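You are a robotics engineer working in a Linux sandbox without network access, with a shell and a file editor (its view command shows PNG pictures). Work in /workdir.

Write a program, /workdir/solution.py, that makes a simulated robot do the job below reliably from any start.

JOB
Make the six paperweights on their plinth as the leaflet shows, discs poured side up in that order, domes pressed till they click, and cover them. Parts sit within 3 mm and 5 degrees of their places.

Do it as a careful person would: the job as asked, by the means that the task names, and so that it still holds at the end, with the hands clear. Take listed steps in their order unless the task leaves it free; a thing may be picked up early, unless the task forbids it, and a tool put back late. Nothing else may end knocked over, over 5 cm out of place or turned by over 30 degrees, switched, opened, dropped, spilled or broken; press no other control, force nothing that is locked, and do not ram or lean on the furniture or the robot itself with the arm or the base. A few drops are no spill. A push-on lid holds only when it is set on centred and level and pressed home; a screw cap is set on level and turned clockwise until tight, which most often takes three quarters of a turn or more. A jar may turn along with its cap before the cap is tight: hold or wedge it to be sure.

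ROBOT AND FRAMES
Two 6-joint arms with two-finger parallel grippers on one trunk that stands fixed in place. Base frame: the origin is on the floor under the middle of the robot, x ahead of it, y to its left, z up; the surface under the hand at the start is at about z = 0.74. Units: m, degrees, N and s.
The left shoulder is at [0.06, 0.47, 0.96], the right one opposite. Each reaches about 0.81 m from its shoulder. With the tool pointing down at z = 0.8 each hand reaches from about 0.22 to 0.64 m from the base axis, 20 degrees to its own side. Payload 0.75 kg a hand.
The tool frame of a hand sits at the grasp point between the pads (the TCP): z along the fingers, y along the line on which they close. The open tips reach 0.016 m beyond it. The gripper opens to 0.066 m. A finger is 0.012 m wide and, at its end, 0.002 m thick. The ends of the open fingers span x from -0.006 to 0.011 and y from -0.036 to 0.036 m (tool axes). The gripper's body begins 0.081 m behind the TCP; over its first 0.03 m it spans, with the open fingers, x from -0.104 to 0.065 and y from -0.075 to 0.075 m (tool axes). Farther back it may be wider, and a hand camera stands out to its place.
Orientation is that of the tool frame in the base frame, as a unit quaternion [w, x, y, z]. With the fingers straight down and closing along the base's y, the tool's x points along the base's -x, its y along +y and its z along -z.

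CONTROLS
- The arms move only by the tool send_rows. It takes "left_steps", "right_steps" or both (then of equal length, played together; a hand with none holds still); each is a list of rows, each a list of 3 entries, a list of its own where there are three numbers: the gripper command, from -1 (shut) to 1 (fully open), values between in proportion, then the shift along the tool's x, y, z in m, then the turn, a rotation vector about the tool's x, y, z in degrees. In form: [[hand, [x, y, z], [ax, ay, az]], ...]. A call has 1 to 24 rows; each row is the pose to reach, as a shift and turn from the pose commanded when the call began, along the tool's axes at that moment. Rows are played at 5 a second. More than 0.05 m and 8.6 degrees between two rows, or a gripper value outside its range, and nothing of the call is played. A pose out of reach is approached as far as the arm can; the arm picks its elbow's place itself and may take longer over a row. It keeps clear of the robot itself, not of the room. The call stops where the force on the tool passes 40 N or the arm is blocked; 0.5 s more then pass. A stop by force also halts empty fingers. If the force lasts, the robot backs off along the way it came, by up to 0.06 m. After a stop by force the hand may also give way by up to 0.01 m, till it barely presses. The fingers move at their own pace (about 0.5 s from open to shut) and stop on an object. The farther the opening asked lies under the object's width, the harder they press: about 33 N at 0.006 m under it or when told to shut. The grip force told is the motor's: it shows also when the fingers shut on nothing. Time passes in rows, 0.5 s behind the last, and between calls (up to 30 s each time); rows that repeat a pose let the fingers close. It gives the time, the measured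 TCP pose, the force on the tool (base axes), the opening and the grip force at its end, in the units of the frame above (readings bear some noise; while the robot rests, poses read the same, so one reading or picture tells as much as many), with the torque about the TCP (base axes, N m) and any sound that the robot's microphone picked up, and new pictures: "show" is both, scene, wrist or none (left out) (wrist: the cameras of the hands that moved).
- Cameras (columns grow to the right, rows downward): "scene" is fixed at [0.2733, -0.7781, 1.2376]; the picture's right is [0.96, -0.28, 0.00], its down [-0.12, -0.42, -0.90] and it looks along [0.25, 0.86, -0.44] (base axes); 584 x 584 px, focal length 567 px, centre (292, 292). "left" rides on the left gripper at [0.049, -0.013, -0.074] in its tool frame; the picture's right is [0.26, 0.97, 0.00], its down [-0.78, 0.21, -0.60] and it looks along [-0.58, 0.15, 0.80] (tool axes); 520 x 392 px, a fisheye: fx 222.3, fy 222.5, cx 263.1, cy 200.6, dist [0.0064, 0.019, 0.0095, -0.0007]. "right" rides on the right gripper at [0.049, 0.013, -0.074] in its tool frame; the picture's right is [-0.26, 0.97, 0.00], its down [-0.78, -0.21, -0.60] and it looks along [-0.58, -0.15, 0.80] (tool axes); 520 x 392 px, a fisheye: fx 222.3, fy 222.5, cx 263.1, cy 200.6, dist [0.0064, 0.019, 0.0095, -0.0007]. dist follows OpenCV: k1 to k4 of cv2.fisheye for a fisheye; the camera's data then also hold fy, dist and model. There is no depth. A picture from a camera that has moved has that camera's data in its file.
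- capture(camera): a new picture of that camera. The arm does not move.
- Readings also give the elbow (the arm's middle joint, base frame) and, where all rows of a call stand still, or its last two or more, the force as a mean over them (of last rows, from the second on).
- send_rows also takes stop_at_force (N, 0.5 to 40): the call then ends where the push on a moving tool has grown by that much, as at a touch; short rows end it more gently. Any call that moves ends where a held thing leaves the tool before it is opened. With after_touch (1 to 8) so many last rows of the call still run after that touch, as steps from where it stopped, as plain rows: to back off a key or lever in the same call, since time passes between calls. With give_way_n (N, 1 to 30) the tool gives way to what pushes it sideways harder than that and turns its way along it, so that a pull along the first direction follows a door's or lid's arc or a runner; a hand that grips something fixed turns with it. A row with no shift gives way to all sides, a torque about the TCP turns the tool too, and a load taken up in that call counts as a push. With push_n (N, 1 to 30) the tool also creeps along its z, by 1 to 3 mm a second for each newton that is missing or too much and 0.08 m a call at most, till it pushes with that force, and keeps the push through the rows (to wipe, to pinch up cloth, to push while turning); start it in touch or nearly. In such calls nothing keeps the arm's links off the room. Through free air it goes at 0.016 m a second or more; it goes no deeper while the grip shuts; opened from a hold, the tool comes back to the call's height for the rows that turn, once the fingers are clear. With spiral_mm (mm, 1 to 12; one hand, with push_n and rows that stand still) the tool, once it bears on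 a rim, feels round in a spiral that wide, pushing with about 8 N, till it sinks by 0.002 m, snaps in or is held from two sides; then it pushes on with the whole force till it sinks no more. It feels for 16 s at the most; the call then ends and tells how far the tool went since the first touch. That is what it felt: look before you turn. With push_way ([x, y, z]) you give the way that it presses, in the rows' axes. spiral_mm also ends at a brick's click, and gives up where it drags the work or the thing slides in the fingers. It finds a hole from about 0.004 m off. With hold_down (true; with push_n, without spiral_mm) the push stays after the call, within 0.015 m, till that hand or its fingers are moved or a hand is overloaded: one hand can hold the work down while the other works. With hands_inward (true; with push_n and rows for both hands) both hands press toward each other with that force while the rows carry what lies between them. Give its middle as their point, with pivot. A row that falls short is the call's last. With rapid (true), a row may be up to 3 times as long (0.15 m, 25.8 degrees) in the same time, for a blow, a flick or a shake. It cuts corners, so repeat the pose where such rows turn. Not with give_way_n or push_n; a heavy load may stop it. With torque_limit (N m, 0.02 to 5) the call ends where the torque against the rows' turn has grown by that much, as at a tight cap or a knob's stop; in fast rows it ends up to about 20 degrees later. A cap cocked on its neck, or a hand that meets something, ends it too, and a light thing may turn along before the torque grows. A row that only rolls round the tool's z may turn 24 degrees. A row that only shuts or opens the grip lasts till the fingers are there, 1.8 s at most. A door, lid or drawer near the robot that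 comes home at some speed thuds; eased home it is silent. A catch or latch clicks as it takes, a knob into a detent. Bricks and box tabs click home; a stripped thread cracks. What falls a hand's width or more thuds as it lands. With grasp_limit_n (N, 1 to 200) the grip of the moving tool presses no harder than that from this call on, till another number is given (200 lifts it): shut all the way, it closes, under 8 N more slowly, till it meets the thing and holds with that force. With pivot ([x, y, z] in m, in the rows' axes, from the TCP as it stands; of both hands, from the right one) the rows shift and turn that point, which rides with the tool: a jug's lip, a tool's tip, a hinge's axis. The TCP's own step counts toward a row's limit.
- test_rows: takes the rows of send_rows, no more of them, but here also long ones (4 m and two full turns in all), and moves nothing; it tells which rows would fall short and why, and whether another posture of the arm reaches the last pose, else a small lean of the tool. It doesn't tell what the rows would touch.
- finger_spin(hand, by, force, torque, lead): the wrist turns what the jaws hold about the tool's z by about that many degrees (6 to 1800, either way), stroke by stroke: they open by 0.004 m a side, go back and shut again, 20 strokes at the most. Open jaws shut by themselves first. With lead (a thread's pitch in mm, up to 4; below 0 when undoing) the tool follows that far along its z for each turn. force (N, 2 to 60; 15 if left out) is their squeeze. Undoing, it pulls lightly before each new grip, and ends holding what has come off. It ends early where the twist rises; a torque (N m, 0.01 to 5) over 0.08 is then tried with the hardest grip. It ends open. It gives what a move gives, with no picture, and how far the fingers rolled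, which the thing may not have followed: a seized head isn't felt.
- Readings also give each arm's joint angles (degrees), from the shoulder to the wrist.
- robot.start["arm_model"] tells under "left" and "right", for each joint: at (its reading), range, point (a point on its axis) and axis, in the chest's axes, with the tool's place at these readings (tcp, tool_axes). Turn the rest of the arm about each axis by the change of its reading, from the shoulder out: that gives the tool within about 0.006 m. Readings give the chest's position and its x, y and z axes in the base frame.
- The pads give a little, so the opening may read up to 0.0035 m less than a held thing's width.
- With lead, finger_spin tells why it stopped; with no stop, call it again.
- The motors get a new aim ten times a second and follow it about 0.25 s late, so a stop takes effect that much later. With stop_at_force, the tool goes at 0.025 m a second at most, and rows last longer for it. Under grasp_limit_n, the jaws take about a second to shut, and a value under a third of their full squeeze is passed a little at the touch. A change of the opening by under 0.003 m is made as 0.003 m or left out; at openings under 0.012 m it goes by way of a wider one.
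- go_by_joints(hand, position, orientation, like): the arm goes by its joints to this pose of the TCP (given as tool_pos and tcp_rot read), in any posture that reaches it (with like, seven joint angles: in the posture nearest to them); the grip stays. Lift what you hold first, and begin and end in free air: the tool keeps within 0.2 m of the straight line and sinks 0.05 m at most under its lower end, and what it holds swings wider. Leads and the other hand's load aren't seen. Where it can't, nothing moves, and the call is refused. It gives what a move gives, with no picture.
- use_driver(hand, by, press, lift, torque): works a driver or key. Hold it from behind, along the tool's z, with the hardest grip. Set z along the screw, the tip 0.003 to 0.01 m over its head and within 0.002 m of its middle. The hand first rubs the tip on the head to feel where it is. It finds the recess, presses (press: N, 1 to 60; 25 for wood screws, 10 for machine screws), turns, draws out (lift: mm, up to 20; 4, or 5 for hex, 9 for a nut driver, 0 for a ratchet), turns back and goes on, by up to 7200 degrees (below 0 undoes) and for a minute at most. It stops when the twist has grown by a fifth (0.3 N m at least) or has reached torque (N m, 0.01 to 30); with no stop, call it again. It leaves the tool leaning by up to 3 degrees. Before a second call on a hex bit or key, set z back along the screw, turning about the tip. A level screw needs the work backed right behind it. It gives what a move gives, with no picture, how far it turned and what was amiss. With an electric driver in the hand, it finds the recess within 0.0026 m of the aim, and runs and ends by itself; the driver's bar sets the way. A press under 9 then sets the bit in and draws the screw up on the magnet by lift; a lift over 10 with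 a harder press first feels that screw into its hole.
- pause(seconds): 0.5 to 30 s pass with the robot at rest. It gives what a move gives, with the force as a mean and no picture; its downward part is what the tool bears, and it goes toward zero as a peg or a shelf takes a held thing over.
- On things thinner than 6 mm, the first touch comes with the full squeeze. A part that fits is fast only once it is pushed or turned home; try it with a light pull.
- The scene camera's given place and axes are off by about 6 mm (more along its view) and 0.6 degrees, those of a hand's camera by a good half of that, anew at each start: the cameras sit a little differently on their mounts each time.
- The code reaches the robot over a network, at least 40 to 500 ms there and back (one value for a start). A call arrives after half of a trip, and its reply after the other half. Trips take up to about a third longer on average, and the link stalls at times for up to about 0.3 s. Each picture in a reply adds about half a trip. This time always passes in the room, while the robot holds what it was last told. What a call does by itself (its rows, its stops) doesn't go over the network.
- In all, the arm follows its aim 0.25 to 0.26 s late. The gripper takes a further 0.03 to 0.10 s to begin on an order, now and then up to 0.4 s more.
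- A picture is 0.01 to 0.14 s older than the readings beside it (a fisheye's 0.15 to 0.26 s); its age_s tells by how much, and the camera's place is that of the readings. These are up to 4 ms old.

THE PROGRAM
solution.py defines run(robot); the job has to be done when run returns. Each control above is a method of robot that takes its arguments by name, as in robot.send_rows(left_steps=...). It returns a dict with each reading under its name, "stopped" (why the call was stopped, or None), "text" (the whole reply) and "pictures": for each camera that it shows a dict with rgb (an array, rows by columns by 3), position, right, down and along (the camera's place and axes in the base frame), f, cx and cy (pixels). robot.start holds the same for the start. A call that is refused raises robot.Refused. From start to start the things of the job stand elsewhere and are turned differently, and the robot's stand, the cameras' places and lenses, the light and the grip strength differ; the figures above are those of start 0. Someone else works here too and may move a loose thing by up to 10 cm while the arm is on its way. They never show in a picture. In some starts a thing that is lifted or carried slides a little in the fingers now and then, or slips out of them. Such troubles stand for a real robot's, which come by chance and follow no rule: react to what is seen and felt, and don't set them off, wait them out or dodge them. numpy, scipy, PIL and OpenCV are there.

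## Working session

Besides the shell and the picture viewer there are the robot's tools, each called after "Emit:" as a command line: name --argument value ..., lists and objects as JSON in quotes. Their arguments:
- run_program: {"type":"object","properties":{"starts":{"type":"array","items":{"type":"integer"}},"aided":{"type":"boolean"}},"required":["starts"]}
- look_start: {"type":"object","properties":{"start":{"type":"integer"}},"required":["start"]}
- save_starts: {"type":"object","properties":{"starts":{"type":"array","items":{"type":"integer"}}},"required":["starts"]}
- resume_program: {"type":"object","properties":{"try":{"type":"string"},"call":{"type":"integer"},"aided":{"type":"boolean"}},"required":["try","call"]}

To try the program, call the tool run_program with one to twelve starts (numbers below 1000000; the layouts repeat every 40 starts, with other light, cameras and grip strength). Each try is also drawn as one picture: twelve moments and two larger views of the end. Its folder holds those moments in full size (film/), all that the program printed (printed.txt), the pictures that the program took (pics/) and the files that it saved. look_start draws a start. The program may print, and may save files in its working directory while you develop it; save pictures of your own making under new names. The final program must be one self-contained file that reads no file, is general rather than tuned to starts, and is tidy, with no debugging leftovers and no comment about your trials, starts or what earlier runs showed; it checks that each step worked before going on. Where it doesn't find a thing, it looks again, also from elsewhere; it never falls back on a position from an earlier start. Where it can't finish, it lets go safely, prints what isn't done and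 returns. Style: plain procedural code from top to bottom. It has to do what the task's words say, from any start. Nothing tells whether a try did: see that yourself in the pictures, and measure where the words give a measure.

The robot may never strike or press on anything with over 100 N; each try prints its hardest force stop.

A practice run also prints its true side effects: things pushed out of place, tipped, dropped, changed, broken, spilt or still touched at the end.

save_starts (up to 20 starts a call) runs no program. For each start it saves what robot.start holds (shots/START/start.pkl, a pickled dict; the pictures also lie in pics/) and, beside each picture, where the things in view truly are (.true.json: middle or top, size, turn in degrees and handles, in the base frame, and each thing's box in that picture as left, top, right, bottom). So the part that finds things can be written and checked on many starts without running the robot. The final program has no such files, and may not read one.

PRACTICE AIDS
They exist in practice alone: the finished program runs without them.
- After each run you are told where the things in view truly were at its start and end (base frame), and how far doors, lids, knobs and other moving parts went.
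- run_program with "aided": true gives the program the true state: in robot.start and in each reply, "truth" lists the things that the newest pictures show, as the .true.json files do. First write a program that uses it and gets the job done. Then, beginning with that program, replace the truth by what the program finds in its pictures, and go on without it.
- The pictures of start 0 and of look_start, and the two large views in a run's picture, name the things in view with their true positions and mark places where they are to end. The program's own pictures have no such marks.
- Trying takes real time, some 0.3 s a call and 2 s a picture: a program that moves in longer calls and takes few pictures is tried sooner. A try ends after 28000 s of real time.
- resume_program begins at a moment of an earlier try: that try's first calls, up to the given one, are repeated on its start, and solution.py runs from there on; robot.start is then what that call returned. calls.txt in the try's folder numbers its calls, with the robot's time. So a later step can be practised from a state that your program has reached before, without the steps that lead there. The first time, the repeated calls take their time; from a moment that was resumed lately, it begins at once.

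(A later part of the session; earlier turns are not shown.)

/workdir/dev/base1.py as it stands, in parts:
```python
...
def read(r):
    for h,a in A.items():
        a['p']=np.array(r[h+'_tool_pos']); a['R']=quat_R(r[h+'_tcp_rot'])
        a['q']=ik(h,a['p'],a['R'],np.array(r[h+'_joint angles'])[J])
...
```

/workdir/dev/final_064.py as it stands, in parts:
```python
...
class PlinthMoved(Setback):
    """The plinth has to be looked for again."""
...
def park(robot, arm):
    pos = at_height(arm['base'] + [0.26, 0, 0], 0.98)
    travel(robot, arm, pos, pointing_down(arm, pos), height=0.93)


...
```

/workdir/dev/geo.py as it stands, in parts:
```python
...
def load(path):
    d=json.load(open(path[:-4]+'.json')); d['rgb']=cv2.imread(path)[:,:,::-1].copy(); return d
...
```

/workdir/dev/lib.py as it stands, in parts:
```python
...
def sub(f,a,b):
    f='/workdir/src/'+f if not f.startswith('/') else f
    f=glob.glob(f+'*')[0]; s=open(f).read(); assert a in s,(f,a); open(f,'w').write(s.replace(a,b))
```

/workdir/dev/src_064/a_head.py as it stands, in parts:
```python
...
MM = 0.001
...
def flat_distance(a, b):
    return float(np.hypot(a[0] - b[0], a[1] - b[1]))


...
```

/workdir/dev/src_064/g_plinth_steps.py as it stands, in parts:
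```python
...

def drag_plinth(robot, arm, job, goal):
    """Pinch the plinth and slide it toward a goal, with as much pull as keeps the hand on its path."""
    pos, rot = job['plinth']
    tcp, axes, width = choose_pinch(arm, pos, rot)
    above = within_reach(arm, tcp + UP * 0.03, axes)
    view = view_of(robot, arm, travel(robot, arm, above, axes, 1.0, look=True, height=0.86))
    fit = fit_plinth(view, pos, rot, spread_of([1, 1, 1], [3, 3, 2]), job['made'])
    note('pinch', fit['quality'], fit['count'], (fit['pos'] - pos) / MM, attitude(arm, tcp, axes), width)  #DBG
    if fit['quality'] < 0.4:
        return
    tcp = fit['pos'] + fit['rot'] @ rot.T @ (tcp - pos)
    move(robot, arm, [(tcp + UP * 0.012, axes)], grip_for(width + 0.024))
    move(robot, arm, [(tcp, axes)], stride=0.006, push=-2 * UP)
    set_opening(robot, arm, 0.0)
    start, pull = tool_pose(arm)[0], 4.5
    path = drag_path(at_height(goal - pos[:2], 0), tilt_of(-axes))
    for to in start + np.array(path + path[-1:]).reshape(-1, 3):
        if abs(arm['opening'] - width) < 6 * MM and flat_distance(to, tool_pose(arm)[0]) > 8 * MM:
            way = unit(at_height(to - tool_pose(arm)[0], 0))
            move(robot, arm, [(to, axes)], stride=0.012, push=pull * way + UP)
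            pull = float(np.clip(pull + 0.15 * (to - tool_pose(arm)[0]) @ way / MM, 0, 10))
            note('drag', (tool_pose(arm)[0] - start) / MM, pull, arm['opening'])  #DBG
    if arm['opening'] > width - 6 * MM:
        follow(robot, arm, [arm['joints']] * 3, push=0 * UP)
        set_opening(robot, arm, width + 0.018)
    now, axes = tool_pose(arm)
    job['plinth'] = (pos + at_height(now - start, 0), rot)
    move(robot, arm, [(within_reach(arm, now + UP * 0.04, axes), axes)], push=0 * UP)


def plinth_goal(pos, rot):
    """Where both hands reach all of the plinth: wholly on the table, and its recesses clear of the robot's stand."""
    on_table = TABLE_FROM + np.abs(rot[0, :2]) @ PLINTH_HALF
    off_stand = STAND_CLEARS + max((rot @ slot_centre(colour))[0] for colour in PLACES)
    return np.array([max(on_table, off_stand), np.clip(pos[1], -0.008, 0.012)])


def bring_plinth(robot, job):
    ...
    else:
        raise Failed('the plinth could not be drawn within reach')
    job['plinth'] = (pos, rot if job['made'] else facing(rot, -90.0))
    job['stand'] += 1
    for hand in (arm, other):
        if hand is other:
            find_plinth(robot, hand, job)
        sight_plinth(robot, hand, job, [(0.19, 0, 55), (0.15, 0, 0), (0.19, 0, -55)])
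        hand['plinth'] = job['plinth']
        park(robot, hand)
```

Emit:
run_program --starts '[30,31,32,33,34,35,36,37,38,39]' --aided false

```text
start 30: the program ran to its end; ended at 588 s after 270 calls; force stops 0; side effects: none; picture: runs/065_start30/film.png
truly, at the start (base frame, m): slate plinth middle [0.547, -0.004, 0.752], turned 0.0 degrees; metal setting middle [0.489, 0.272, 0.758], turned -40.0 degrees; teal poured disc middle [0.484, -0.281, 0.759], turned -91.0 degrees; metal setting middle [0.503, 0.202, 0.758], turned -90.0 degrees; orange poured disc middle [0.542, -0.282, 0.759], turned -91.0 degrees; metal setting middle [0.565, 0.28, 0.758], turned 69.0 degrees; purple poured disc middle [0.486, -0.157, 0.759], turned -91.0 degrees; metal setting middle [0.575, 0.202, 0.758], turned -90.0 degrees; yellow poured disc middle [0.543, -0.22, 0.759], turned -91.0 degrees; metal setting middle [0.647, 0.274, 0.758], turned -90.0 degrees; blue poured disc middle [0.544, -0.158, 0.759], turned -91.0 degrees; metal setting middle [0.638, 0.204, 0.758], turned 30.0 degrees; pink poured disc middle [0.485, -0.219, 0.759], turned -91.0 degrees; clear cover middle [0.668, -0.222, 0.784], turned -91.0 degrees; glass dome middle [0.482, 0.435, 0.76], turned 91.0 degrees; glass dome middle [0.503, 0.346, 0.76], turned -90.0 degrees
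truly, at the end (base frame, m): slate plinth middle [0.437, -0.009, 0.752], turned 1.0 degrees; metal setting middle [0.436, 0.025, 0.77], turned -66.0 degrees; teal poured disc middle [0.484, -0.281, 0.759], turned -91.0 degrees; metal setting middle [0.501, 0.026, 0.77], turned -104.0 degrees; orange poured disc middle [0.542, -0.282, 0.759], turned -91.0 degrees; metal setting middle [0.369, 0.025, 0.77], turned 34.0 degrees; purple poured disc middle [0.486, -0.157, 0.759], turned -91.0 degrees; metal setting middle [0.371, -0.041, 0.77], turned -122.0 degrees; yellow poured disc middle [0.543, -0.22, 0.759], turned -91.0 degrees; metal setting middle [0.318, 0.314, 0.749], turned 180.0 degrees; blue poured disc middle [0.544, -0.158, 0.759], turned -91.0 degrees; metal setting middle [0.436, -0.041, 0.77], turned 46.0 degrees; pink poured disc middle [0.485, -0.219, 0.759], turned -91.0 degrees; clear cover middle [0.668, -0.222, 0.784], turned -91.0 degrees; glass dome middle [0.482, 0.435, 0.76], turned 91.0 degrees; glass dome middle [0.503, 0.346, 0.76], turned -90.0 degrees
Stopped: the setting of the teal paperweight could not be placed. Not done: teal setting, pink disc, blue disc, yellow disc, purple disc, orange disc, teal disc, pink dome, blue dome, yellow dome, purple dome, orange dome, teal dome, cover.

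start 31: the program ran to its end; ended at 832 s after 366 calls; force stops 0; side effects: none; picture: runs/065_start31/film.png
truly, at the start (base frame, m): slate plinth middle [0.514, 0.029, 0.752], turned -88.0 degrees; metal setting middle [0.453, 0.274, 0.758], turned -90.0 degrees; teal poured disc middle [0.439, -0.321, 0.759], turned -91.0 degrees; metal setting middle [0.453, 0.202, 0.758], turned -90.0 degrees; orange poured disc middle [0.497, -0.322, 0.759], turned -91.0 degrees; metal setting middle [0.525, 0.274, 0.758], turned -90.0 degrees; purple poured disc middle [0.441, -0.197, 0.759], turned -91.0 degrees; metal setting middle [0.525, 0.202, 0.758], turned -90.0 degrees; yellow poured disc middle [0.498, -0.26, 0.759], turned -91.0 degrees; metal setting middle [0.597, 0.274, 0.758], turned -90.0 degrees; blue poured disc middle [0.499, -0.198, 0.759], turned -91.0 degrees; metal setting middle [0.589, 0.208, 0.758], turned 135.0 degrees; pink poured disc middle [0.44, -0.259, 0.759], turned -91.0 degrees; clear cover middle [0.623, -0.262, 0.784], turned -91.0 degrees; glass dome middle [0.433, 0.42, 0.76], turned -51.0 degrees; glass dome middle [0.453, 0.346, 0.76], turned -90.0 degrees
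truly, at the end (base frame, m): slate plinth middle [0.318, 0.02, 0.752], turned -85.0 degrees; metal setting middle [0.291, -0.049, 0.77], turned -129.0 degrees; teal poured disc middle [0.346, 0.088, 0.775], turned -48.0 degrees; metal setting middle [0.286, 0.017, 0.77], turned -122.0 degrees; orange poured disc middle [0.352, 0.023, 0.775], turned -51.0 degrees; metal setting middle [0.279, 0.082, 0.77], turned -130.0 degrees; purple poured disc middle [0.358, -0.042, 0.775], turned -72.0 degrees; metal setting middle [0.357, -0.043, 0.77], turned -124.0 degrees; yellow poured disc middle [0.279, 0.082, 0.775], turned -46.0 degrees; metal setting middle [0.351, 0.023, 0.77], turned -130.0 degrees; blue poured disc middle [0.286, 0.018, 0.775], turned -17.0 degrees; metal setting middle [0.346, 0.088, 0.77], turned 106.0 degrees; pink poured disc middle [0.292, -0.049, 0.775], turned -58.0 degrees; clear cover middle [0.318, 0.021, 0.791], turned -85.0 degrees; glass dome middle [0.291, -0.049, 0.784], turned -109.0 degrees; glass dome middle [0.286, 0.017, 0.784], turned -134.0 degrees

start 32: the program ran to its end; ended at 943 s after 393 calls; force stops 0; side effects: none; picture: runs/065_start32/film.png
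truly, at the start (base frame, m): slate plinth middle [0.57, -0.031, 0.752], turned -10.0 degrees; metal setting middle [0.481, 0.215, 0.758], turned 136.0 degrees; teal poured disc middle [0.49, -0.357, 0.759], turned -90.0 degrees; metal setting middle [0.503, 0.152, 0.758], turned -90.0 degrees; orange poured disc middle [0.548, -0.357, 0.759], turned -90.0 degrees; metal setting middle [0.558, 0.218, 0.758], turned 129.0 degrees; purple poured disc middle [0.49, -0.233, 0.759], turned -90.0 degrees; metal setting middle [0.575, 0.152, 0.758], turned -90.0 degrees; yellow poured disc middle [0.548, -0.295, 0.759], turned -90.0 degrees; metal setting middle [0.647, 0.224, 0.758], turned -90.0 degrees; blue poured disc middle [0.548, -0.233, 0.759], turned -90.0 degrees; metal setting middle [0.647, 0.152, 0.758], turned -90.0 degrees; pink poured disc middle [0.49, -0.295, 0.759], turned -90.0 degrees; clear cover middle [0.673, -0.295, 0.784], turned -90.0 degrees; glass dome middle [0.503, 0.368, 0.76], turned -90.0 degrees; glass dome middle [0.503, 0.296, 0.76], turned -90.0 degrees
truly, at the end (base frame, m): slate plinth middle [0.343, -0.004, 0.752], turned -13.0 degrees; metal setting middle [0.401, -0.053, 0.77], turned 111.0 degrees; teal poured disc middle [0.287, 0.043, 0.775], turned -40.0 degrees; metal setting middle [0.335, -0.037, 0.77], turned -116.0 degrees; orange poured disc middle [0.351, 0.027, 0.775], turned -43.0 degrees; metal setting middle [0.272, -0.022, 0.77], turned 90.0 degrees; purple poured disc middle [0.416, 0.011, 0.775], turned -67.0 degrees; metal setting middle [0.416, 0.012, 0.77], turned -117.0 degrees; yellow poured disc middle [0.273, -0.022, 0.775], turned -60.0 degrees; metal setting middle [0.352, 0.027, 0.77], turned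 -121.0 degrees; blue poured disc middle [0.335, -0.037, 0.775], turned -45.0 degrees; metal setting middle [0.287, 0.044, 0.77], turned -125.0 degrees; pink poured disc middle [0.401, -0.052, 0.775], turned -61.0 degrees; clear cover middle [0.343, -0.004, 0.791], turned -14.0 degrees; glass dome middle [0.401, -0.053, 0.784], turned -134.0 degrees; glass dome middle [0.335, -0.037, 0.784], turned -131.0 degrees

start 33: the program ran to its end; ended at 1066 s after 428 calls; force stops 0; side effects: none; picture: runs/065_start33/film.png
truly, at the start (base frame, m): slate plinth middle [0.491, 0.056, 0.752], turned -151.0 degrees; metal setting middle [0.454, 0.323, 0.758], turned -87.0 degrees; teal poured disc middle [0.436, -0.263, 0.759], turned -97.0 degrees; metal setting middle [0.411, 0.242, 0.755], turned -155.0 degrees; orange poured disc middle [0.493, -0.27, 0.759], turned -97.0 degrees; metal setting middle [0.534, 0.323, 0.758], turned -62.0 degrees; purple poured disc middle [0.451, -0.14, 0.759], turned -97.0 degrees; metal setting middle [0.53, 0.255, 0.758], turned -87.0 degrees; yellow poured disc middle [0.501, -0.209, 0.759], turned -97.0 degrees; metal setting middle [0.598, 0.331, 0.758], turned -87.0 degrees; blue poured disc middle [0.508, -0.147, 0.759], turned -97.0 degrees; metal setting middle [0.603, 0.235, 0.758], turned -127.0 degrees; pink poured disc middle [0.443, -0.201, 0.759], turned -97.0 degrees; clear cover middle [0.625, -0.224, 0.784], turned -97.0 degrees; glass dome middle [0.445, 0.466, 0.76], turned -87.0 degrees; glass dome middle [0.45, 0.395, 0.76], turned -87.0 degrees
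truly, at the end (base frame, m): slate plinth middle [0.328, 0.001, 0.752], turned -146.0 degrees; metal setting middle [0.311, 0.028, 0.77], turned -129.0 degrees; teal poured disc middle [0.401, 0.009, 0.775], turned -74.0 degrees; metal setting middle [0.256, -0.009, 0.77], turned 136.0 degrees; orange poured disc middle [0.347, -0.028, 0.775], turned -60.0 degrees; metal setting middle [0.365, 0.064, 0.77], turned -100.0 degrees; purple poured disc middle [0.292, -0.065, 0.775], turned -76.0 degrees; metal setting middle [0.292, -0.064, 0.77], turned -125.0 degrees; yellow poured disc middle [0.365, 0.064, 0.775], turned -69.0 degrees; metal setting middle [0.402, 0.009, 0.77], turned -130.0 degrees; blue poured disc middle [0.311, 0.028, 0.775], turned -71.0 degrees; metal setting middle [0.346, -0.028, 0.77], turned -160.0 degrees; pink poured disc middle [0.255, -0.01, 0.775], turned -70.0 degrees; clear cover middle [0.328, 0.0, 0.791], turned -146.0 degrees; glass dome middle [0.311, 0.028, 0.784], turned -144.0 degrees; glass dome middle [0.256, -0.009, 0.784], turned -144.0 degrees

start 34: the program ran to its end; ended at 831 s after 388 calls; force stops 0; side effects: none; picture: runs/065_start34/film.png
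truly, at the start (base frame, m): slate plinth middle [0.523, -0.039, 0.752], turned -108.0 degrees; metal setting middle [0.453, 0.224, 0.758], turned -90.0 degrees; teal poured disc middle [0.44, -0.357, 0.759], turned -90.0 degrees; metal setting middle [0.411, 0.139, 0.757], turned 74.0 degrees; orange poured disc middle [0.498, -0.357, 0.759], turned -90.0 degrees; metal setting middle [0.525, 0.224, 0.758], turned -90.0 degrees; purple poured disc middle [0.44, -0.233, 0.759], turned -90.0 degrees; metal setting middle [0.525, 0.152, 0.758], turned -90.0 degrees; yellow poured disc middle [0.498, -0.295, 0.759], turned -90.0 degrees; metal setting middle [0.597, 0.224, 0.758], turned -90.0 degrees; blue poured disc middle [0.498, -0.233, 0.759], turned -90.0 degrees; metal setting middle [0.597, 0.152, 0.758], turned -90.0 degrees; pink poured disc middle [0.44, -0.295, 0.759], turned -90.0 degrees; clear cover middle [0.623, -0.295, 0.784], turned -90.0 degrees; glass dome middle [0.453, 0.368, 0.76], turned -90.0 degrees; glass dome middle [0.422, 0.301, 0.76], turned 149.0 degrees
truly, at the end (base frame, m): slate plinth middle [0.341, -0.018, 0.752], turned -111.0 degrees; metal setting middle [0.287, -0.069, 0.77], turned -122.0 degrees; teal poured disc middle [0.396, 0.031, 0.775], turned -52.0 degrees; metal setting middle [0.372, -0.031, 0.77], turned 24.0 degrees; orange poured disc middle [0.372, -0.031, 0.775], turned -49.0 degrees; metal setting middle [0.311, -0.008, 0.77], turned -122.0 degrees; purple poured disc middle [0.347, -0.091, 0.775], turned -66.0 degrees; metal setting middle [0.334, 0.054, 0.77], turned -109.0 degrees; yellow poured disc middle [0.334, 0.053, 0.775], turned -46.0 degrees; metal setting middle [0.347, -0.091, 0.77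], turned -126.0 degrees; blue poured disc middle [0.311, -0.008, 0.775], turned -54.0 degrees; metal setting middle [0.396, 0.031, 0.77], turned -112.0 degrees; pink poured disc middle [0.287, -0.07, 0.775], turned -51.0 degrees; clear cover middle [0.342, -0.017, 0.791], turned -111.0 degrees; glass dome middle [0.311, -0.008, 0.784], turned -134.0 degrees; glass dome middle [0.287, -0.069, 0.784], turned 106.0 degrees

start 35: the program ran to its end; ended at 1188 s after 504 calls; force stops 0; side effects: none; picture: runs/065_start35/film.png
truly, at the start (base frame, m): slate plinth middle [0.512, -0.024, 0.752], turned 76.0 degrees; metal setting middle [0.503, 0.224, 0.758], turned -90.0 degrees; teal poured disc middle [0.492, -0.374, 0.759], turned -89.0 degrees; metal setting middle [0.503, 0.152, 0.758], turned -90.0 degrees; orange poured disc middle [0.55, -0.373, 0.759], turned -89.0 degrees; metal setting middle [0.575, 0.224, 0.758], turned -90.0 degrees; purple poured disc middle [0.49, -0.25, 0.759], turned -89.0 degrees; metal setting middle [0.575, 0.152, 0.758], turned -90.0 degrees; yellow poured disc middle [0.549, -0.311, 0.759], turned -89.0 degrees; metal setting middle [0.647, 0.224, 0.758], turned -90.0 degrees; blue poured disc middle [0.548, -0.249, 0.759], turned -89.0 degrees; metal setting middle [0.693, 0.107, 0.755], turned 111.0 degrees; pink poured disc middle [0.491, -0.312, 0.759], turned -89.0 degrees; clear cover middle [0.674, -0.309, 0.784], turned -89.0 degrees; glass dome middle [0.503, 0.368, 0.76], turned -90.0 degrees; glass dome middle [0.503, 0.296, 0.76], turned -90.0 degrees
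truly, at the end (base frame, m): slate plinth middle [0.319, -0.005, 0.752], turned 61.0 degrees; metal setting middle [0.259, -0.047, 0.77], turned -131.0 degrees; teal poured disc middle [0.381, 0.037, 0.775], turned -43.0 degrees; metal setting middle [0.29, 0.01, 0.77], turned -119.0 degrees; orange poured disc middle [0.348, -0.023, 0.775], turned -45.0 degrees; metal setting middle [0.323, 0.068, 0.77], turned -124.0 degrees; purple poured disc middle [0.316, -0.081, 0.775], turned -60.0 degrees; metal setting middle [0.316, -0.08, 0.77], turned -123.0 degrees; yellow poured disc middle [0.322, 0.067, 0.775], turned -62.0 degrees; metal setting middle [0.348, -0.023, 0.77], turned -128.0 degrees; blue poured disc middle [0.289, 0.01, 0.775], turned -51.0 degrees; metal setting middle [0.38, 0.036, 0.77], turned 21.0 degrees; pink poured disc middle [0.259, -0.047, 0.775], turned -48.0 degrees; clear cover middle [0.319, -0.006, 0.791], turned -119.0 degrees; glass dome middle [0.259, -0.047, 0.784], turned -147.0 degrees; glass dome middle [0.29, 0.01, 0.784], turned -133.0 degrees

start 36: the program ran to its end; ended at 990 s after 393 calls; force stops 0; side effects: none; picture: runs/065_start36/film.png
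truly, at the start (base frame, m): slate plinth middle [0.526, -0.021, 0.752], turned -4.0 degrees; metal setting middle [0.499, 0.232, 0.758], turned -86.0 degrees; teal poured disc middle [0.483, -0.311, 0.759], turned -92.0 degrees; metal setting middle [0.488, 0.15, 0.758], turned -10.0 degrees; orange poured disc middle [0.541, -0.313, 0.759], turned -92.0 degrees; metal setting middle [0.571, 0.237, 0.758], turned -86.0 degrees; purple poured disc middle [0.487, -0.187, 0.759], turned -92.0 degrees; metal setting middle [0.594, 0.135, 0.758], turned -175.0 degrees; yellow poured disc middle [0.543, -0.251, 0.759], turned -92.0 degrees; metal setting middle [0.643, 0.241, 0.758], turned -86.0 degrees; blue poured disc middle [0.545, -0.189, 0.759], turned -92.0 degrees; metal setting middle [0.697, 0.17, 0.755], turned 120.0 degrees; pink poured disc middle [0.485, -0.249, 0.759], turned -92.0 degrees; clear cover middle [0.668, -0.255, 0.784], turned -92.0 degrees; glass dome middle [0.471, 0.382, 0.76], turned -34.0 degrees; glass dome middle [0.495, 0.304, 0.76], turned -86.0 degrees
truly, at the end (base frame, m): slate plinth middle [0.327, 0.002, 0.752], turned -5.0 degrees; metal setting middle [0.391, -0.035, 0.77], turned -117.0 degrees; teal poured disc middle [0.264, 0.04, 0.775], turned -56.0 degrees; metal setting middle [0.326, -0.032, 0.77], turned -37.0 degrees; orange poured disc middle [0.331, 0.034, 0.775], turned -56.0 degrees; metal setting middle [0.26, -0.026, 0.77], turned -131.0 degrees; purple poured disc middle [0.397, 0.029, 0.775], turned -133.0 degrees; metal setting middle [0.331, 0.034, 0.77], turned 162.0 degrees; yellow poured disc middle [0.26, -0.026, 0.775], turned -50.0 degrees; metal setting middle [0.397, 0.028, 0.77], turned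 -115.0 degrees; blue poured disc middle [0.326, -0.032, 0.775], turned -62.0 degrees; metal setting middle [0.265, 0.04, 0.77], turned 92.0 degrees; pink poured disc middle [0.392, -0.035, 0.775], turned -67.0 degrees; clear cover middle [0.327, 0.002, 0.791], turned -5.0 degrees; glass dome middle [0.391, -0.035, 0.784], turned -82.0 degrees; glass dome middle [0.326, -0.032, 0.784], turned -130.0 degrees

start 37: the program ran to its end; ended at 847 s after 387 calls; force stops 0; side effects: none; picture: runs/065_start37/film.png
truly, at the start (base frame, m): slate plinth middle [0.481, 0.006, 0.752], turned 173.0 degrees; metal setting middle [0.503, 0.274, 0.758], turned -90.0 degrees; teal poured disc middle [0.494, -0.313, 0.759], turned -87.0 degrees; metal setting middle [0.503, 0.202, 0.758], turned -90.0 degrees; orange poured disc middle [0.552, -0.31, 0.759], turned -87.0 degrees; metal setting middle [0.575, 0.274, 0.758], turned -90.0 degrees; purple poured disc middle [0.487, -0.189, 0.759], turned -87.0 degrees; metal setting middle [0.618, 0.193, 0.758], turned 98.0 degrees; yellow poured disc middle [0.549, -0.248, 0.759], turned -87.0 degrees; metal setting middle [0.647, 0.274, 0.758], turned -90.0 degrees; blue poured disc middle [0.545, -0.186, 0.759], turned -87.0 degrees; metal setting middle [0.69, 0.157, 0.755], turned -119.0 degrees; pink poured disc middle [0.491, -0.251, 0.759], turned -87.0 degrees; clear cover middle [0.673, -0.241, 0.784], turned -87.0 degrees; glass dome middle [0.503, 0.418, 0.76], turned -90.0 degrees; glass dome middle [0.481, 0.351, 0.76], turned 109.0 degrees
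truly, at the end (base frame, m): slate plinth middle [0.337, 0.009, 0.752], turned 175.0 degrees; metal setting middle [0.401, -0.03, 0.77], turned -124.0 degrees; teal poured disc middle [0.275, 0.048, 0.775], turned -39.0 degrees; metal setting middle [0.335, -0.025, 0.77], turned -119.0 degrees; orange poured disc middle [0.341, 0.04, 0.775], turned -45.0 degrees; metal setting middle [0.27, -0.019, 0.77], turned -136.0 degrees; metal setting middle [0.342, 0.04, 0.77], turned 71.0 degrees; yellow poured disc middle [0.27, -0.019, 0.775], turned -43.0 degrees; metal setting middle [0.407, 0.034, 0.77], turned -124.0 degrees; blue poured disc middle [0.335, -0.025, 0.775], turned -48.0 degrees; metal setting middle [0.275, 0.047, 0.77], turned -140.0 degrees; pink poured disc middle [0.401, -0.03, 0.775], turned -63.0 degrees; clear cover middle [0.338, 0.009, 0.791], turned -6.0 degrees; glass dome middle [0.335, -0.025, 0.784], turned -140.0 degrees; glass dome middle [0.401, -0.03, 0.784], turned 70.0 degrees; glass dome middle [0.27, -0.019, 0.784], turned -149.0 degrees

start 38: the program ran to its end; ended at 873 s after 395 calls; force stops 0; side effects: none; picture: runs/065_start38/film.png
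truly, at the start (base frame, m): slate plinth middle [0.55, -0.039, 0.752], turned -18.0 degrees; metal setting middle [0.503, 0.224, 0.758], turned -90.0 degrees; teal poured disc middle [0.486, -0.337, 0.759], turned -90.0 degrees; metal setting middle [0.503, 0.152, 0.758], turned -90.0 degrees; orange poured disc middle [0.544, -0.337, 0.759], turned -90.0 degrees; metal setting middle [0.575, 0.224, 0.758], turned -90.0 degrees; purple poured disc middle [0.487, -0.213, 0.759], turned -90.0 degrees; metal setting middle [0.58, 0.124, 0.758], turned -42.0 degrees; yellow poured disc middle [0.545, -0.275, 0.759], turned -90.0 degrees; metal setting middle [0.647, 0.224, 0.758], turned -90.0 degrees; blue poured disc middle [0.545, -0.213, 0.759], turned -90.0 degrees; metal setting middle [0.647, 0.152, 0.758], turned -90.0 degrees; pink poured disc middle [0.487, -0.275, 0.759], turned -90.0 degrees; clear cover middle [0.67, -0.276, 0.784], turned -90.0 degrees; glass dome middle [0.503, 0.368, 0.76], turned -90.0 degrees; glass dome middle [0.503, 0.296, 0.76], turned -90.0 degrees
truly, at the end (base frame, m): slate plinth middle [0.342, -0.008, 0.752], turned -22.0 degrees; metal setting middle [0.391, -0.065, 0.77], turned -115.0 degrees; teal poured disc middle [0.294, 0.046, 0.775], turned -43.0 degrees; metal setting middle [0.269, -0.015, 0.77], turned -119.0 degrees; orange poured disc middle [0.355, 0.021, 0.775], turned -46.0 degrees; metal setting middle [0.33, -0.04, 0.77], turned -124.0 degrees; purple poured disc middle [0.416, -0.004, 0.775], turned 12.0 degrees; metal setting middle [0.416, -0.004, 0.77], turned -56.0 degrees; yellow poured disc middle [0.269, -0.015, 0.775], turned -47.0 degrees; metal setting middle [0.355, 0.021, 0.77],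 turned -123.0 degrees; blue poured disc middle [0.329, -0.041, 0.775], turned -43.0 degrees; metal setting middle [0.294, 0.046, 0.77], turned -123.0 degrees; pink poured disc middle [0.391, -0.065, 0.775], turned -60.0 degrees; clear cover middle [0.341, -0.008, 0.791], turned -22.0 degrees; glass dome middle [0.391, -0.065, 0.784], turned -133.0 degrees; glass dome middle [0.33, -0.04, 0.784], turned -129.0 degrees

start 39: the program ran to its end; ended at 1087 s after 508 calls; force stops 0; side effects: none; picture: runs/065_start39/film.png
truly, at the start (base frame, m): slate plinth middle [0.529, 0.012, 0.752], turned 173.0 degrees; metal setting middle [0.453, 0.274, 0.758], turned -90.0 degrees; teal poured disc middle [0.434, -0.274, 0.759], turned -97.0 degrees; metal setting middle [0.453, 0.202, 0.758], turned -90.0 degrees; orange poured disc middle [0.492, -0.281, 0.759], turned -97.0 degrees; metal setting middle [0.525, 0.274, 0.758], turned -90.0 degrees; purple poured disc middle [0.449, -0.151, 0.759], turned -97.0 degrees; metal setting middle [0.52, 0.194, 0.758], turned -30.0 degrees; yellow poured disc middle [0.499, -0.219, 0.759], turned -97.0 degrees; metal setting middle [0.587, 0.282, 0.758], turned -114.0 degrees; blue poured disc middle [0.507, -0.158, 0.759], turned -97.0 degrees; metal setting middle [0.597, 0.202, 0.758], turned -90.0 degrees; pink poured disc middle [0.442, -0.212, 0.759], turned -97.0 degrees; clear cover middle [0.623, -0.234, 0.784], turned -97.0 degrees; glass dome middle [0.453, 0.418, 0.76], turned -90.0 degrees; glass dome middle [0.453, 0.346, 0.76], turned -90.0 degrees
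truly, at the end (base frame, m): slate plinth middle [0.341, 0.03, 0.752], turned -174.0 degrees; metal setting middle [0.412, 0.003, 0.77], turned -115.0 degrees; teal poured disc middle [0.272, 0.055, 0.775], turned -55.0 degrees; metal setting middle [0.346, -0.003, 0.77], turned -108.0 degrees; orange poured disc middle [0.339, 0.063, 0.775], turned -59.0 degrees; metal setting middle [0.405, 0.069, 0.77], turned -99.0 degrees; purple poured disc middle [0.404, 0.069, 0.775], turned -138.0 degrees; metal setting middle [0.338, 0.063, 0.77], turned -58.0 degrees; yellow poured disc middle [0.279, -0.011, 0.775], turned -57.0 degrees; metal setting middle [0.28, -0.011, 0.77], turned -157.0 degrees; blue poured disc middle [0.346, -0.003, 0.775], turned -76.0 degrees; metal setting middle [0.273, 0.055, 0.77], turned -126.0 degrees; pink poured disc middle [0.411, 0.003, 0.775], turned -81.0 degrees; clear cover middle [0.343, 0.031, 0.791], turned 6.0 degrees; glass dome middle [0.412, 0.003, 0.784], turned -136.0 degrees; glass dome middle [0.346, -0.003, 0.784], turned -135.0 degrees
```

```bash
cd /workdir && python3 - <<'EOF'
import json,glob,os,numpy as np
d='/workdir/runs/065_start30'
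for f in sorted(glob.glob(d+'/pics/*.json')):
    j=json.load(open(f)); p=np.array(j['position']); a=np.array(j['along'])
    print(os.path.basename(f)[:-5],(p*1000).round().astype(int),end=' | ')
EOF
echo; tail -130 runs/065_start30/calls.txt | awk '{printf "%s:%s%s ",$1,$2,($4=="send_rows"?"":$4)}'
```

```text
000_left [ 293   74 1076] | 000_right [ 366 -224 1085] | 000_scene [ 249 -785 1139] | 004_left [ 425  112 1047] | 006_left [452  49 941] | 008_left [492  96 935] | 009_left [405  -6 852] | 024_left [ 382   89 1052] | 026_left [350  -5 879] | 042_left [ 287   83 1056] | 044_left [305  13 947] | 045_left [334  35 907] | 047_left [ 302   83 1056] | 048_left [431  61 937] | 053_right [ 372  -89 1055] | 055_right [429 -77 943] | 057_right [404 -47 906] | 058_right [390 -12 950] | 061_left [ 431  258 1003] | 063_left [418 279 848] | 064_left [450 301 999] | 066_left [520 289 871] | 071_left [329  70 873] | 076_left [329  72 850] | 080_left [336  65 884] | 081_left [ 432  258 1004] | 082_left [450 286 866] | 087_left [390  66 872] | 092_left [392  67 851] | 096_left [397  61 883] | 097_left [ 430  259 1003] | 098_left [452 226 870] | 103_left [450  67 865] | 108_left [451  69 845] | 111_left [458  63 880] | 112_left [ 430  257 1002] | 114_left [529 220 865] | 118_left [331   8 872] | 124_left [332  10 850] | 127_left [338   2 884] | 129_left [ 431  258 1002] | 130_left [542 242 998] | 131_left [574 227 857] | 141_left [274 347 999] | 143_left [297 373 857] | 147_left [388  14 862] | 152_left [387  16 839] | 155_left [397   5 878] | 156_left [ 432  256 1003] | 157_left [ 544  243 1000] | 159_left [597 304 902] | 160_left [574 290 852] | 170_left [275 347 998] | 171_left [345 408 822] | 172_left [330 388 842] | 182_left [ 276  347 1001] | 183_left [333 392 840] | 193_left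 [ 274  346 1000] | 194_left [334 392 841] | 204_left [ 274  346 1000] | 205_left [336 393 836] | 215_left [274 346 999] | 216_left [259 341 860] | 217_left [335 395 835] | 227_left [274 346 999] | 228_left [335 386 844] | 238_left [275 345 999] | 239_left [334 389 843] | 249_left [ 275  347 1001] | 250_left [334 395 840] | 260_left [276 346 999] | 261_left [336 394 840] | 271_left [ 274  347 1000] | 272_left [348 410 821] | 273_left [334 393 834] | 282_left [275 346 999] | 284_left [338 398 835] | 293_left [ 275  347 1000] | 294_left [336 386 842] | 304_left [275 346 999] | 305_left [331 392 843] | 
141:323.0 142:326.8 143:328.2 144:329.1 145:330.1 146:331.6 147:334.0 148:338.6 149:340.5 150:341.9 151:343.1 152:346.9 153:348.2 154:349.2 155:350.3 156:351.9 157:354.3 158:358.8 159:360.7 160:362.1 161:363.7 162:367.3 163:368.7 164:369.6 165:370.8 166:372.3 167:374.7 168:379.4 169:381.4 170:382.8 171:384.4 172:388.0 173:389.4 174:390.3 175:391.3 176:392.9 177:395.2 178:398.2 179:403.1 180:405.2 181:406.5 182:407.7 183:411.3 184:412.6 185:413.6 186:414.8 187:416.3 188:418.7 189:423.2 190:425.2 191:426.5 192:428.2 193:431.8 194:433.1 195:434.1 196:435.2 197:437.0 198:439.4 199:443.9 200:445.9 201:447.2 202:448.4 203:452.0 204:453.4 205:454.3 206:455.3 207:456.8 208:459.2 209:463.7 210:465.6 211:467.0 212:468.6 213:472.2 214:473.6 215:474.6 216:475.7 217:477.3 218:479.6 219:484.2 220:486.1 221:487.5 222:489.1 223:492.7 224:494.1 225:495.0 226:496.2 227:497.7 228:500.1 229:505.8 230:509.1 231:511.1 232:512.4 233:513.6 234:517.6 235:518.9 236:519.9 237:521.0 238:522.6 239:525.0 240:529.8 241:531.7 242:533.1 243:534.7 244:538.3 245:539.7 246:540.6 247:541.8 248:543.3 249:545.7 250:550.3 251:552.1 252:553.5 253:554.7 254:558.3 255:559.6 256:560.6 257:561.7 258:563.3 259:565.7 260:570.2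 261:572.1 262:573.5 263:575.1 264:578.7 265:580.1 266:581.0 267:582.2 268:583.7 269:586.9 270:588.1 
```

View /workdir/runs/065_start30/film.png

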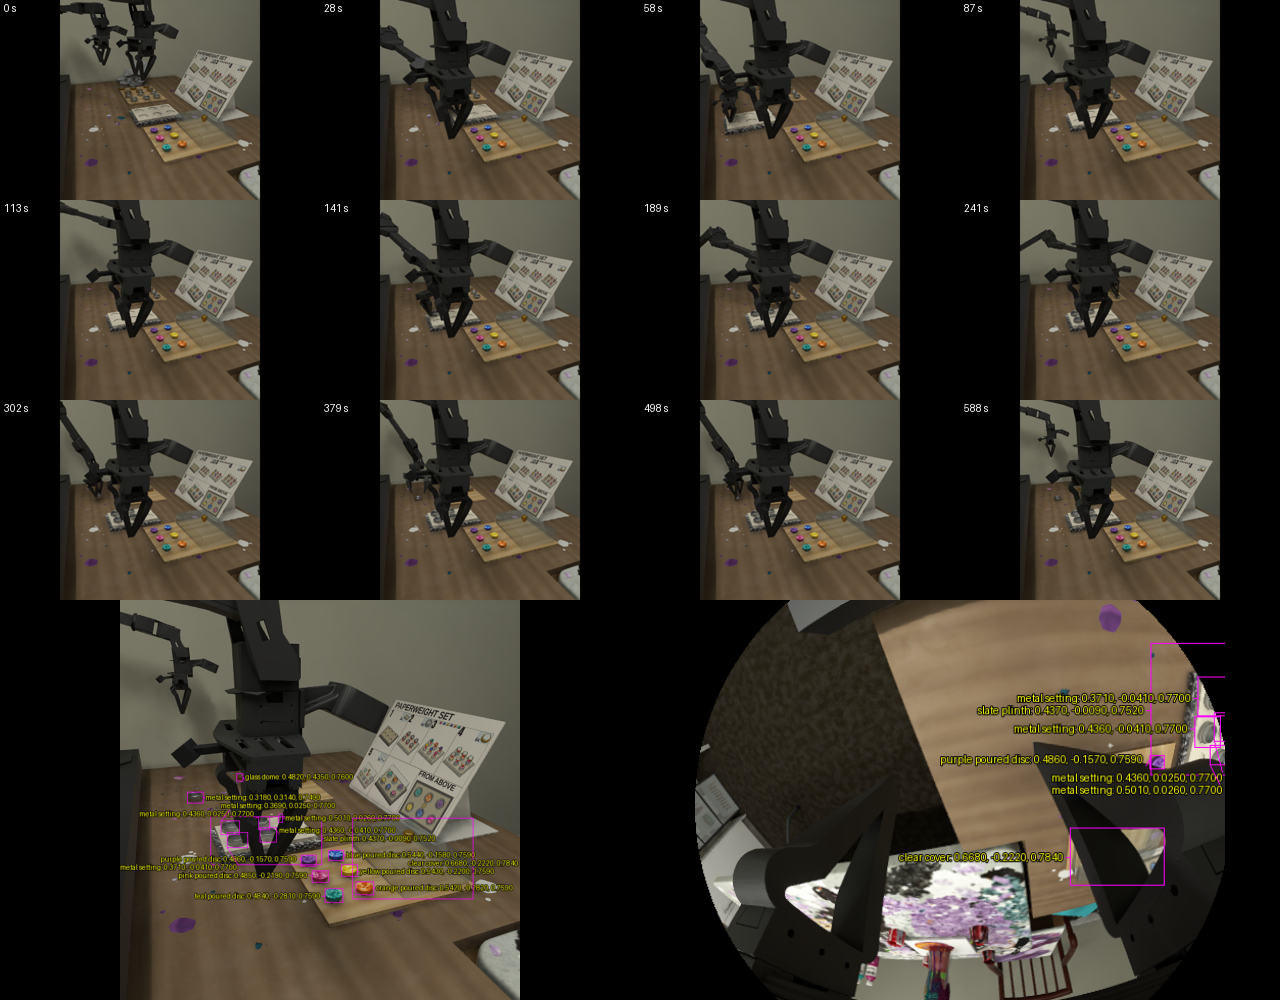

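```bash
cd /workdir && cat > /tmp/g.py <<'EOF'
exec(open('/workdir/dev/lib.py').read())
out=[]
for d in sorted(glob.glob('/workdir/runs/05[147]*_start*')+glob.glob('/workdir/runs/06[13]*_start*')):
    with open(d+'/views.pkl','rb') as f:
        while True:
            try: e=pickle.load(f)
            except Exception: e=None; break
            if e.get('tag')=='state': break
    if e is None: continue
    A=e['job']['arms']; L,R=A['left']['plinth'],A['right']['plinth']
    out.append((flat_distance(L[0],R[0])/MM,flat_distance(L[0],plinth_goal(*L))/MM,flat_distance(R[0],plinth_goal(*R))/MM,os.path.basename(d)))
for o in sorted(out)[-14:]: print(np.round(o[:3]),o[3])
print(len(out),np.percentile([o[0] for o in out],[50,90]))
EOF
python3 /tmp/g.py
cat > dev/track.py <<'EOF'
# track.py RUN_startN : camera places of a final-build try, one line for each visit to the plinth
import json,glob,os,sys,numpy as np
for name in sys.argv[1:]:
    print('==',name); was=False
    for f in sorted(glob.glob('/workdir/runs/'+name+'/pics/*.json'))[3:]:
        p=np.array(json.load(open(f))['position']); b=os.path.basename(f)
        at=p[0]<0.43 and abs(p[1])<0.17 and p[2]<0.93
        if was and not at: print()
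        print(b[:3]+b[4]+('*' if at else '(%d %d %d)'%tuple(p*100)),end=' '); was=at
    print()
EOF
python3 dev/track.py 065_start35 065_start39
```

```text
[19.  4.  6.] 057_start138
[19. 13.  5.] 063_start178
[20.  7. 26.] 054_start120
[20. 10. 17.] 057_start139
[20.  8. 13.] 063_start179
[21. 10. 12.] 054_start99
[21.  0. 20.] 051_start80
[23. 16.  6.] 051_start84
[25. 19.  5.] 061_start164
[26. 31.  6.] 054_start124
[28. 28.  1.] 057_start131
[28. 33.  5.] 051_start91
[28. 27.  2.] 061_start171
[105.   9.  92.] 063_start172
60 [14.85 23.46]
== 065_start35
004l(42 11 104) 008r(42 -11 104) 009r(47 -11 95) 011r(43 -7 95) 012r(47 -13 87) 032r(26 -9 106) 034r(34 -4 95) 035r* 
037r(28 -1 94) 040l(28 7 105) 041l(28 0 94) 043l* 
044l(33 2 95) 049l(43 26 100) 050l(45 23 87) 055l* 060l* 064l* 
065l(43 26 100) 067l(45 16 86) 072l* 077l* 079l* 083l* 
084l(43 26 100) 085l(52 22 86) 093l* 098l* 101l* 
103l(43 26 100) 104l(51 16 86) 112l* 117l* 120l* 
121l(43 26 100) 123l(54 24 100) 124l(57 23 85) 130l(57 23 88) 133l(54 25 98) 134l(57 23 85) 140l* 145l* 148l* 
149l(43 26 100) 150l(54 24 100) 151l(46 39 100) 153l(32 30 100) 154l(39 13 100) 155l(38 8 93) 156l(36 3 93) 157l(49 13 99) 159l(59 15 87) 160l(56 17 95) 161l(58 15 86) 162l(56 17 95) 163l(43 26 100) 165l(54 24 99) 166l(46 39 100) 167l(32 30 100) 168l(39 12 100) 169l(38 8 93) 171l(36 3 93) 172l(49 13 98) 173l(26 15 100) 174l(28 14 93) 175l(26 41 100) 178l(56 14 90) 179l(58 15 86) 180l(60 12 79) 181l(55 17 95) 182l(58 15 85) 184l(56 17 95) 185l(43 26 100) 186l(54 24 99) 187l(46 39 100) 188l(32 30 100) 189l(39 12 100) 191l(39 8 93) 192l(49 13 98) 193l(26 15 100) 194l* 
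195l(26 41 100) 198l(57 14 90) 199l(58 15 86) 200l(56 17 95) 201l(59 16 85) 202l(55 18 94) 203l(43 26 100) 204l(54 24 99) 206l(46 39 100) 207l(32 30 100) 208l(39 12 100) 209l* 210l* 
211l(49 13 98) 212l(58 16 87) 214l(60 13 80) 215l(56 17 95) 216l(43 25 100) 217l(54 24 99) 218l(46 39 100) 219l(32 30 100) 220l(39 12 100) 222l* 
223l(36 3 93) 224l(49 13 98) 225l(26 15 100) 226l(28 14 93) 227l(26 41 100) 230l(57 14 90) 231l(58 15 86) 232l(55 18 94) 233l(59 15 85) 234l(56 17 95) 235l(43 26 100) 236l(54 24 99) 237l(46 39 100) 238l(32 30 100) 240l(39 12 100) 241l* 
242l(49 13 98) 243l(26 15 100) 244l(28 14 93) 245l(26 41 100) 247l(57 14 90) 249l(61 12 80) 258l(27 34 100) 259l(28 40 85) 260l(26 34 85) 265l* 269l* 271l* 274l* 
276r(42 -27 100) 277r(44 -32 87) 282r* 288r* 291r* 
292r(42 -27 100) 293r(50 -26 87) 298r* 302r* 305r* 
306r(42 -27 100) 307r(50 -33 88) 311r* 316r* 319r* 
320r(42 -27 100) 321r(44 -26 87) 326r* 330r* 333r* 
334r(42 -27 100) 336r(51 -38 91) 337r(50 -37 88) 341r* 345r* 347r* 350r* 
351r(42 -27 100) 352r(44 -37 88) 357r* 365r* 368r* 
370l(42 39 100) 371l(45 36 87) 377l* 381l* 384l* 
393l(42 39 100) 394l(45 29 86) 399l* 404l* 407l* 
415l(42 39 100) 416l(52 36 87) 421l* 425l* 428l* 
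439l(42 39 100) 440l(55 39 100) 441l(52 29 86) 446l* 450l* 451l* 457l* 461l* 
469l(42 39 100) 470l(55 39 100) 471l(59 35 86) 476l* 480l* 483l* 
493l(42 39 100) 494l(55 38 100) 495l(58 29 85) 499l* 503l* 505l* 507l* 508l* 514l* 517l* 
527r(52 -28 105) 528r(60 -33 94) 529r(60 -32 89) 537r(55 -34 104) 538r(57 -33 95) 539r(57 -32 91) 545r(57 -32 88) 549r(26 1 93) 550r* 554r* 
558r(30 -4 96) 
== 065_start39
004l(42 11 104) 006l(44 5 95) 008l(48 10 94) 009l* 
024l(37 7 105) 026l* 
041l(29 8 106) 043l(31 1 94) 044l* 
046l(36 4 94) 050r(30 -6 106) 052r(36 -3 95) 054r* 
055r(31 1 95) 058l(43 25 100) 060l(40 28 86) 065l* 071l* 074l* 076l* 077l* 082l* 085l* 088l* 
089l(43 25 100) 091l(40 21 86) 096l* 101l* 103l* 105l* 109l* 
110l(43 25 100) 111l(47 27 87) 113l(47 29 100) 114l(53 28 86) 119l* 124l* 126l* 128l* 129l* 136l* 138l* 140l* 144l* 
145l(43 25 100) 146l(40 23 85) 151l* 155l* 158l* 160l* 161l* 165l* 168l* 170l* 171l* 175l* 178l* 180l* 
186l(28 34 100) 188l(27 32 86) 192l(28 29 90) 195l(29 31 100) 196l(27 33 86) 201l* 205l* 207l* 210l* 211l* 215l* 217l* 219l* 220l* 225l* 227l* 229l* 
236l(28 34 100) 237l(27 32 86) 241l* 246l* 248l* 250l* 251l* 255l* 258l* 
259l(43 25 100) 261l(47 20 87) 265l* 269l* 272l* 
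274l(43 25 100) 275l(54 21 86) 279l* 283l* 286l* 288l* 289l* 293l* 295l* 297l* 300l* 
303r(43 -26 100) 304r(39 -22 87) 308r* 
309r(30 -6 106) 310r* 314r* 317r* 320r* 
321r(43 -26 101) 322r(45 -16 87) 326r* 331r* 334r* 
335r(43 -26 100) 336r(45 -22 86) 340r* 347r* 350r* 
351r(43 -26 100) 352r(44 -20 86) 356r* 360r* 364r* 
365r(43 -26 100) 366r(44 -28 87) 371r* 375r* 377r* 380r* 
382r(43 -26 100) 383r(38 -27 87) 387r* 391r* 394r* 
398l(43 38 100) 399l(40 41 86) 403l* 407l* 410l* 
418l(43 38 100) 420l(40 34 85) 421l(40 34 86) 425l* 429l* 432l* 
441l(43 38 100) 443l(47 40 86) 450l(35 23 100) 451l(38 25 86) 455l* 460l* 463l* 
471l(43 38 100) 472l(47 34 86) 476l* 480l* 483l* 
492l(43 38 100) 493l(55 40 86) 497l* 503l* 506l* 
514l(43 38 100) 516l(54 33 86) 521l* 525l* 527l* 530l* 
540r(53 -27 105) 542r(56 -25 94) 543r(55 -24 90) 547r(55 -24 87) 550r(36 -2 94) 551r* 552r* 553r* 556r* 557r* 558r* 
562r(31 0 96) 
```

```bash
cd /workdir && cat > /tmp/e.py <<'EOF'
exec(open('/workdir/dev/lib.py').read())
sub('g_plinth','''        hand['plinth'] = job['plinth']
        park(robot, hand)
''','''        hand['plinth'] = job['plinth']
        park(robot, hand)
        if flat_distance(hand['plinth'][0], pos) > 0.04:
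            raise PlinthMoved('the plinth does not stay where it is drawn')
''')
EOF
python3 /tmp/e.py && python3 dev/build.py && grep -n "DBG" src/g_plinth_steps.py | cut -c1-150
```

```text
1839 lines
29:        note('sight', fit['quality'], fit['count'], (fit['pos'] - pos) / MM)  #DBG
72:    note('pinch', fit['quality'], fit['count'], (fit['pos'] - pos) / MM, attitude(arm, tcp, axes), width)  #DBG
86:            note('drag', (tool_pose(arm)[0] - start) / MM, pull, arm['opening'])  #DBG
```

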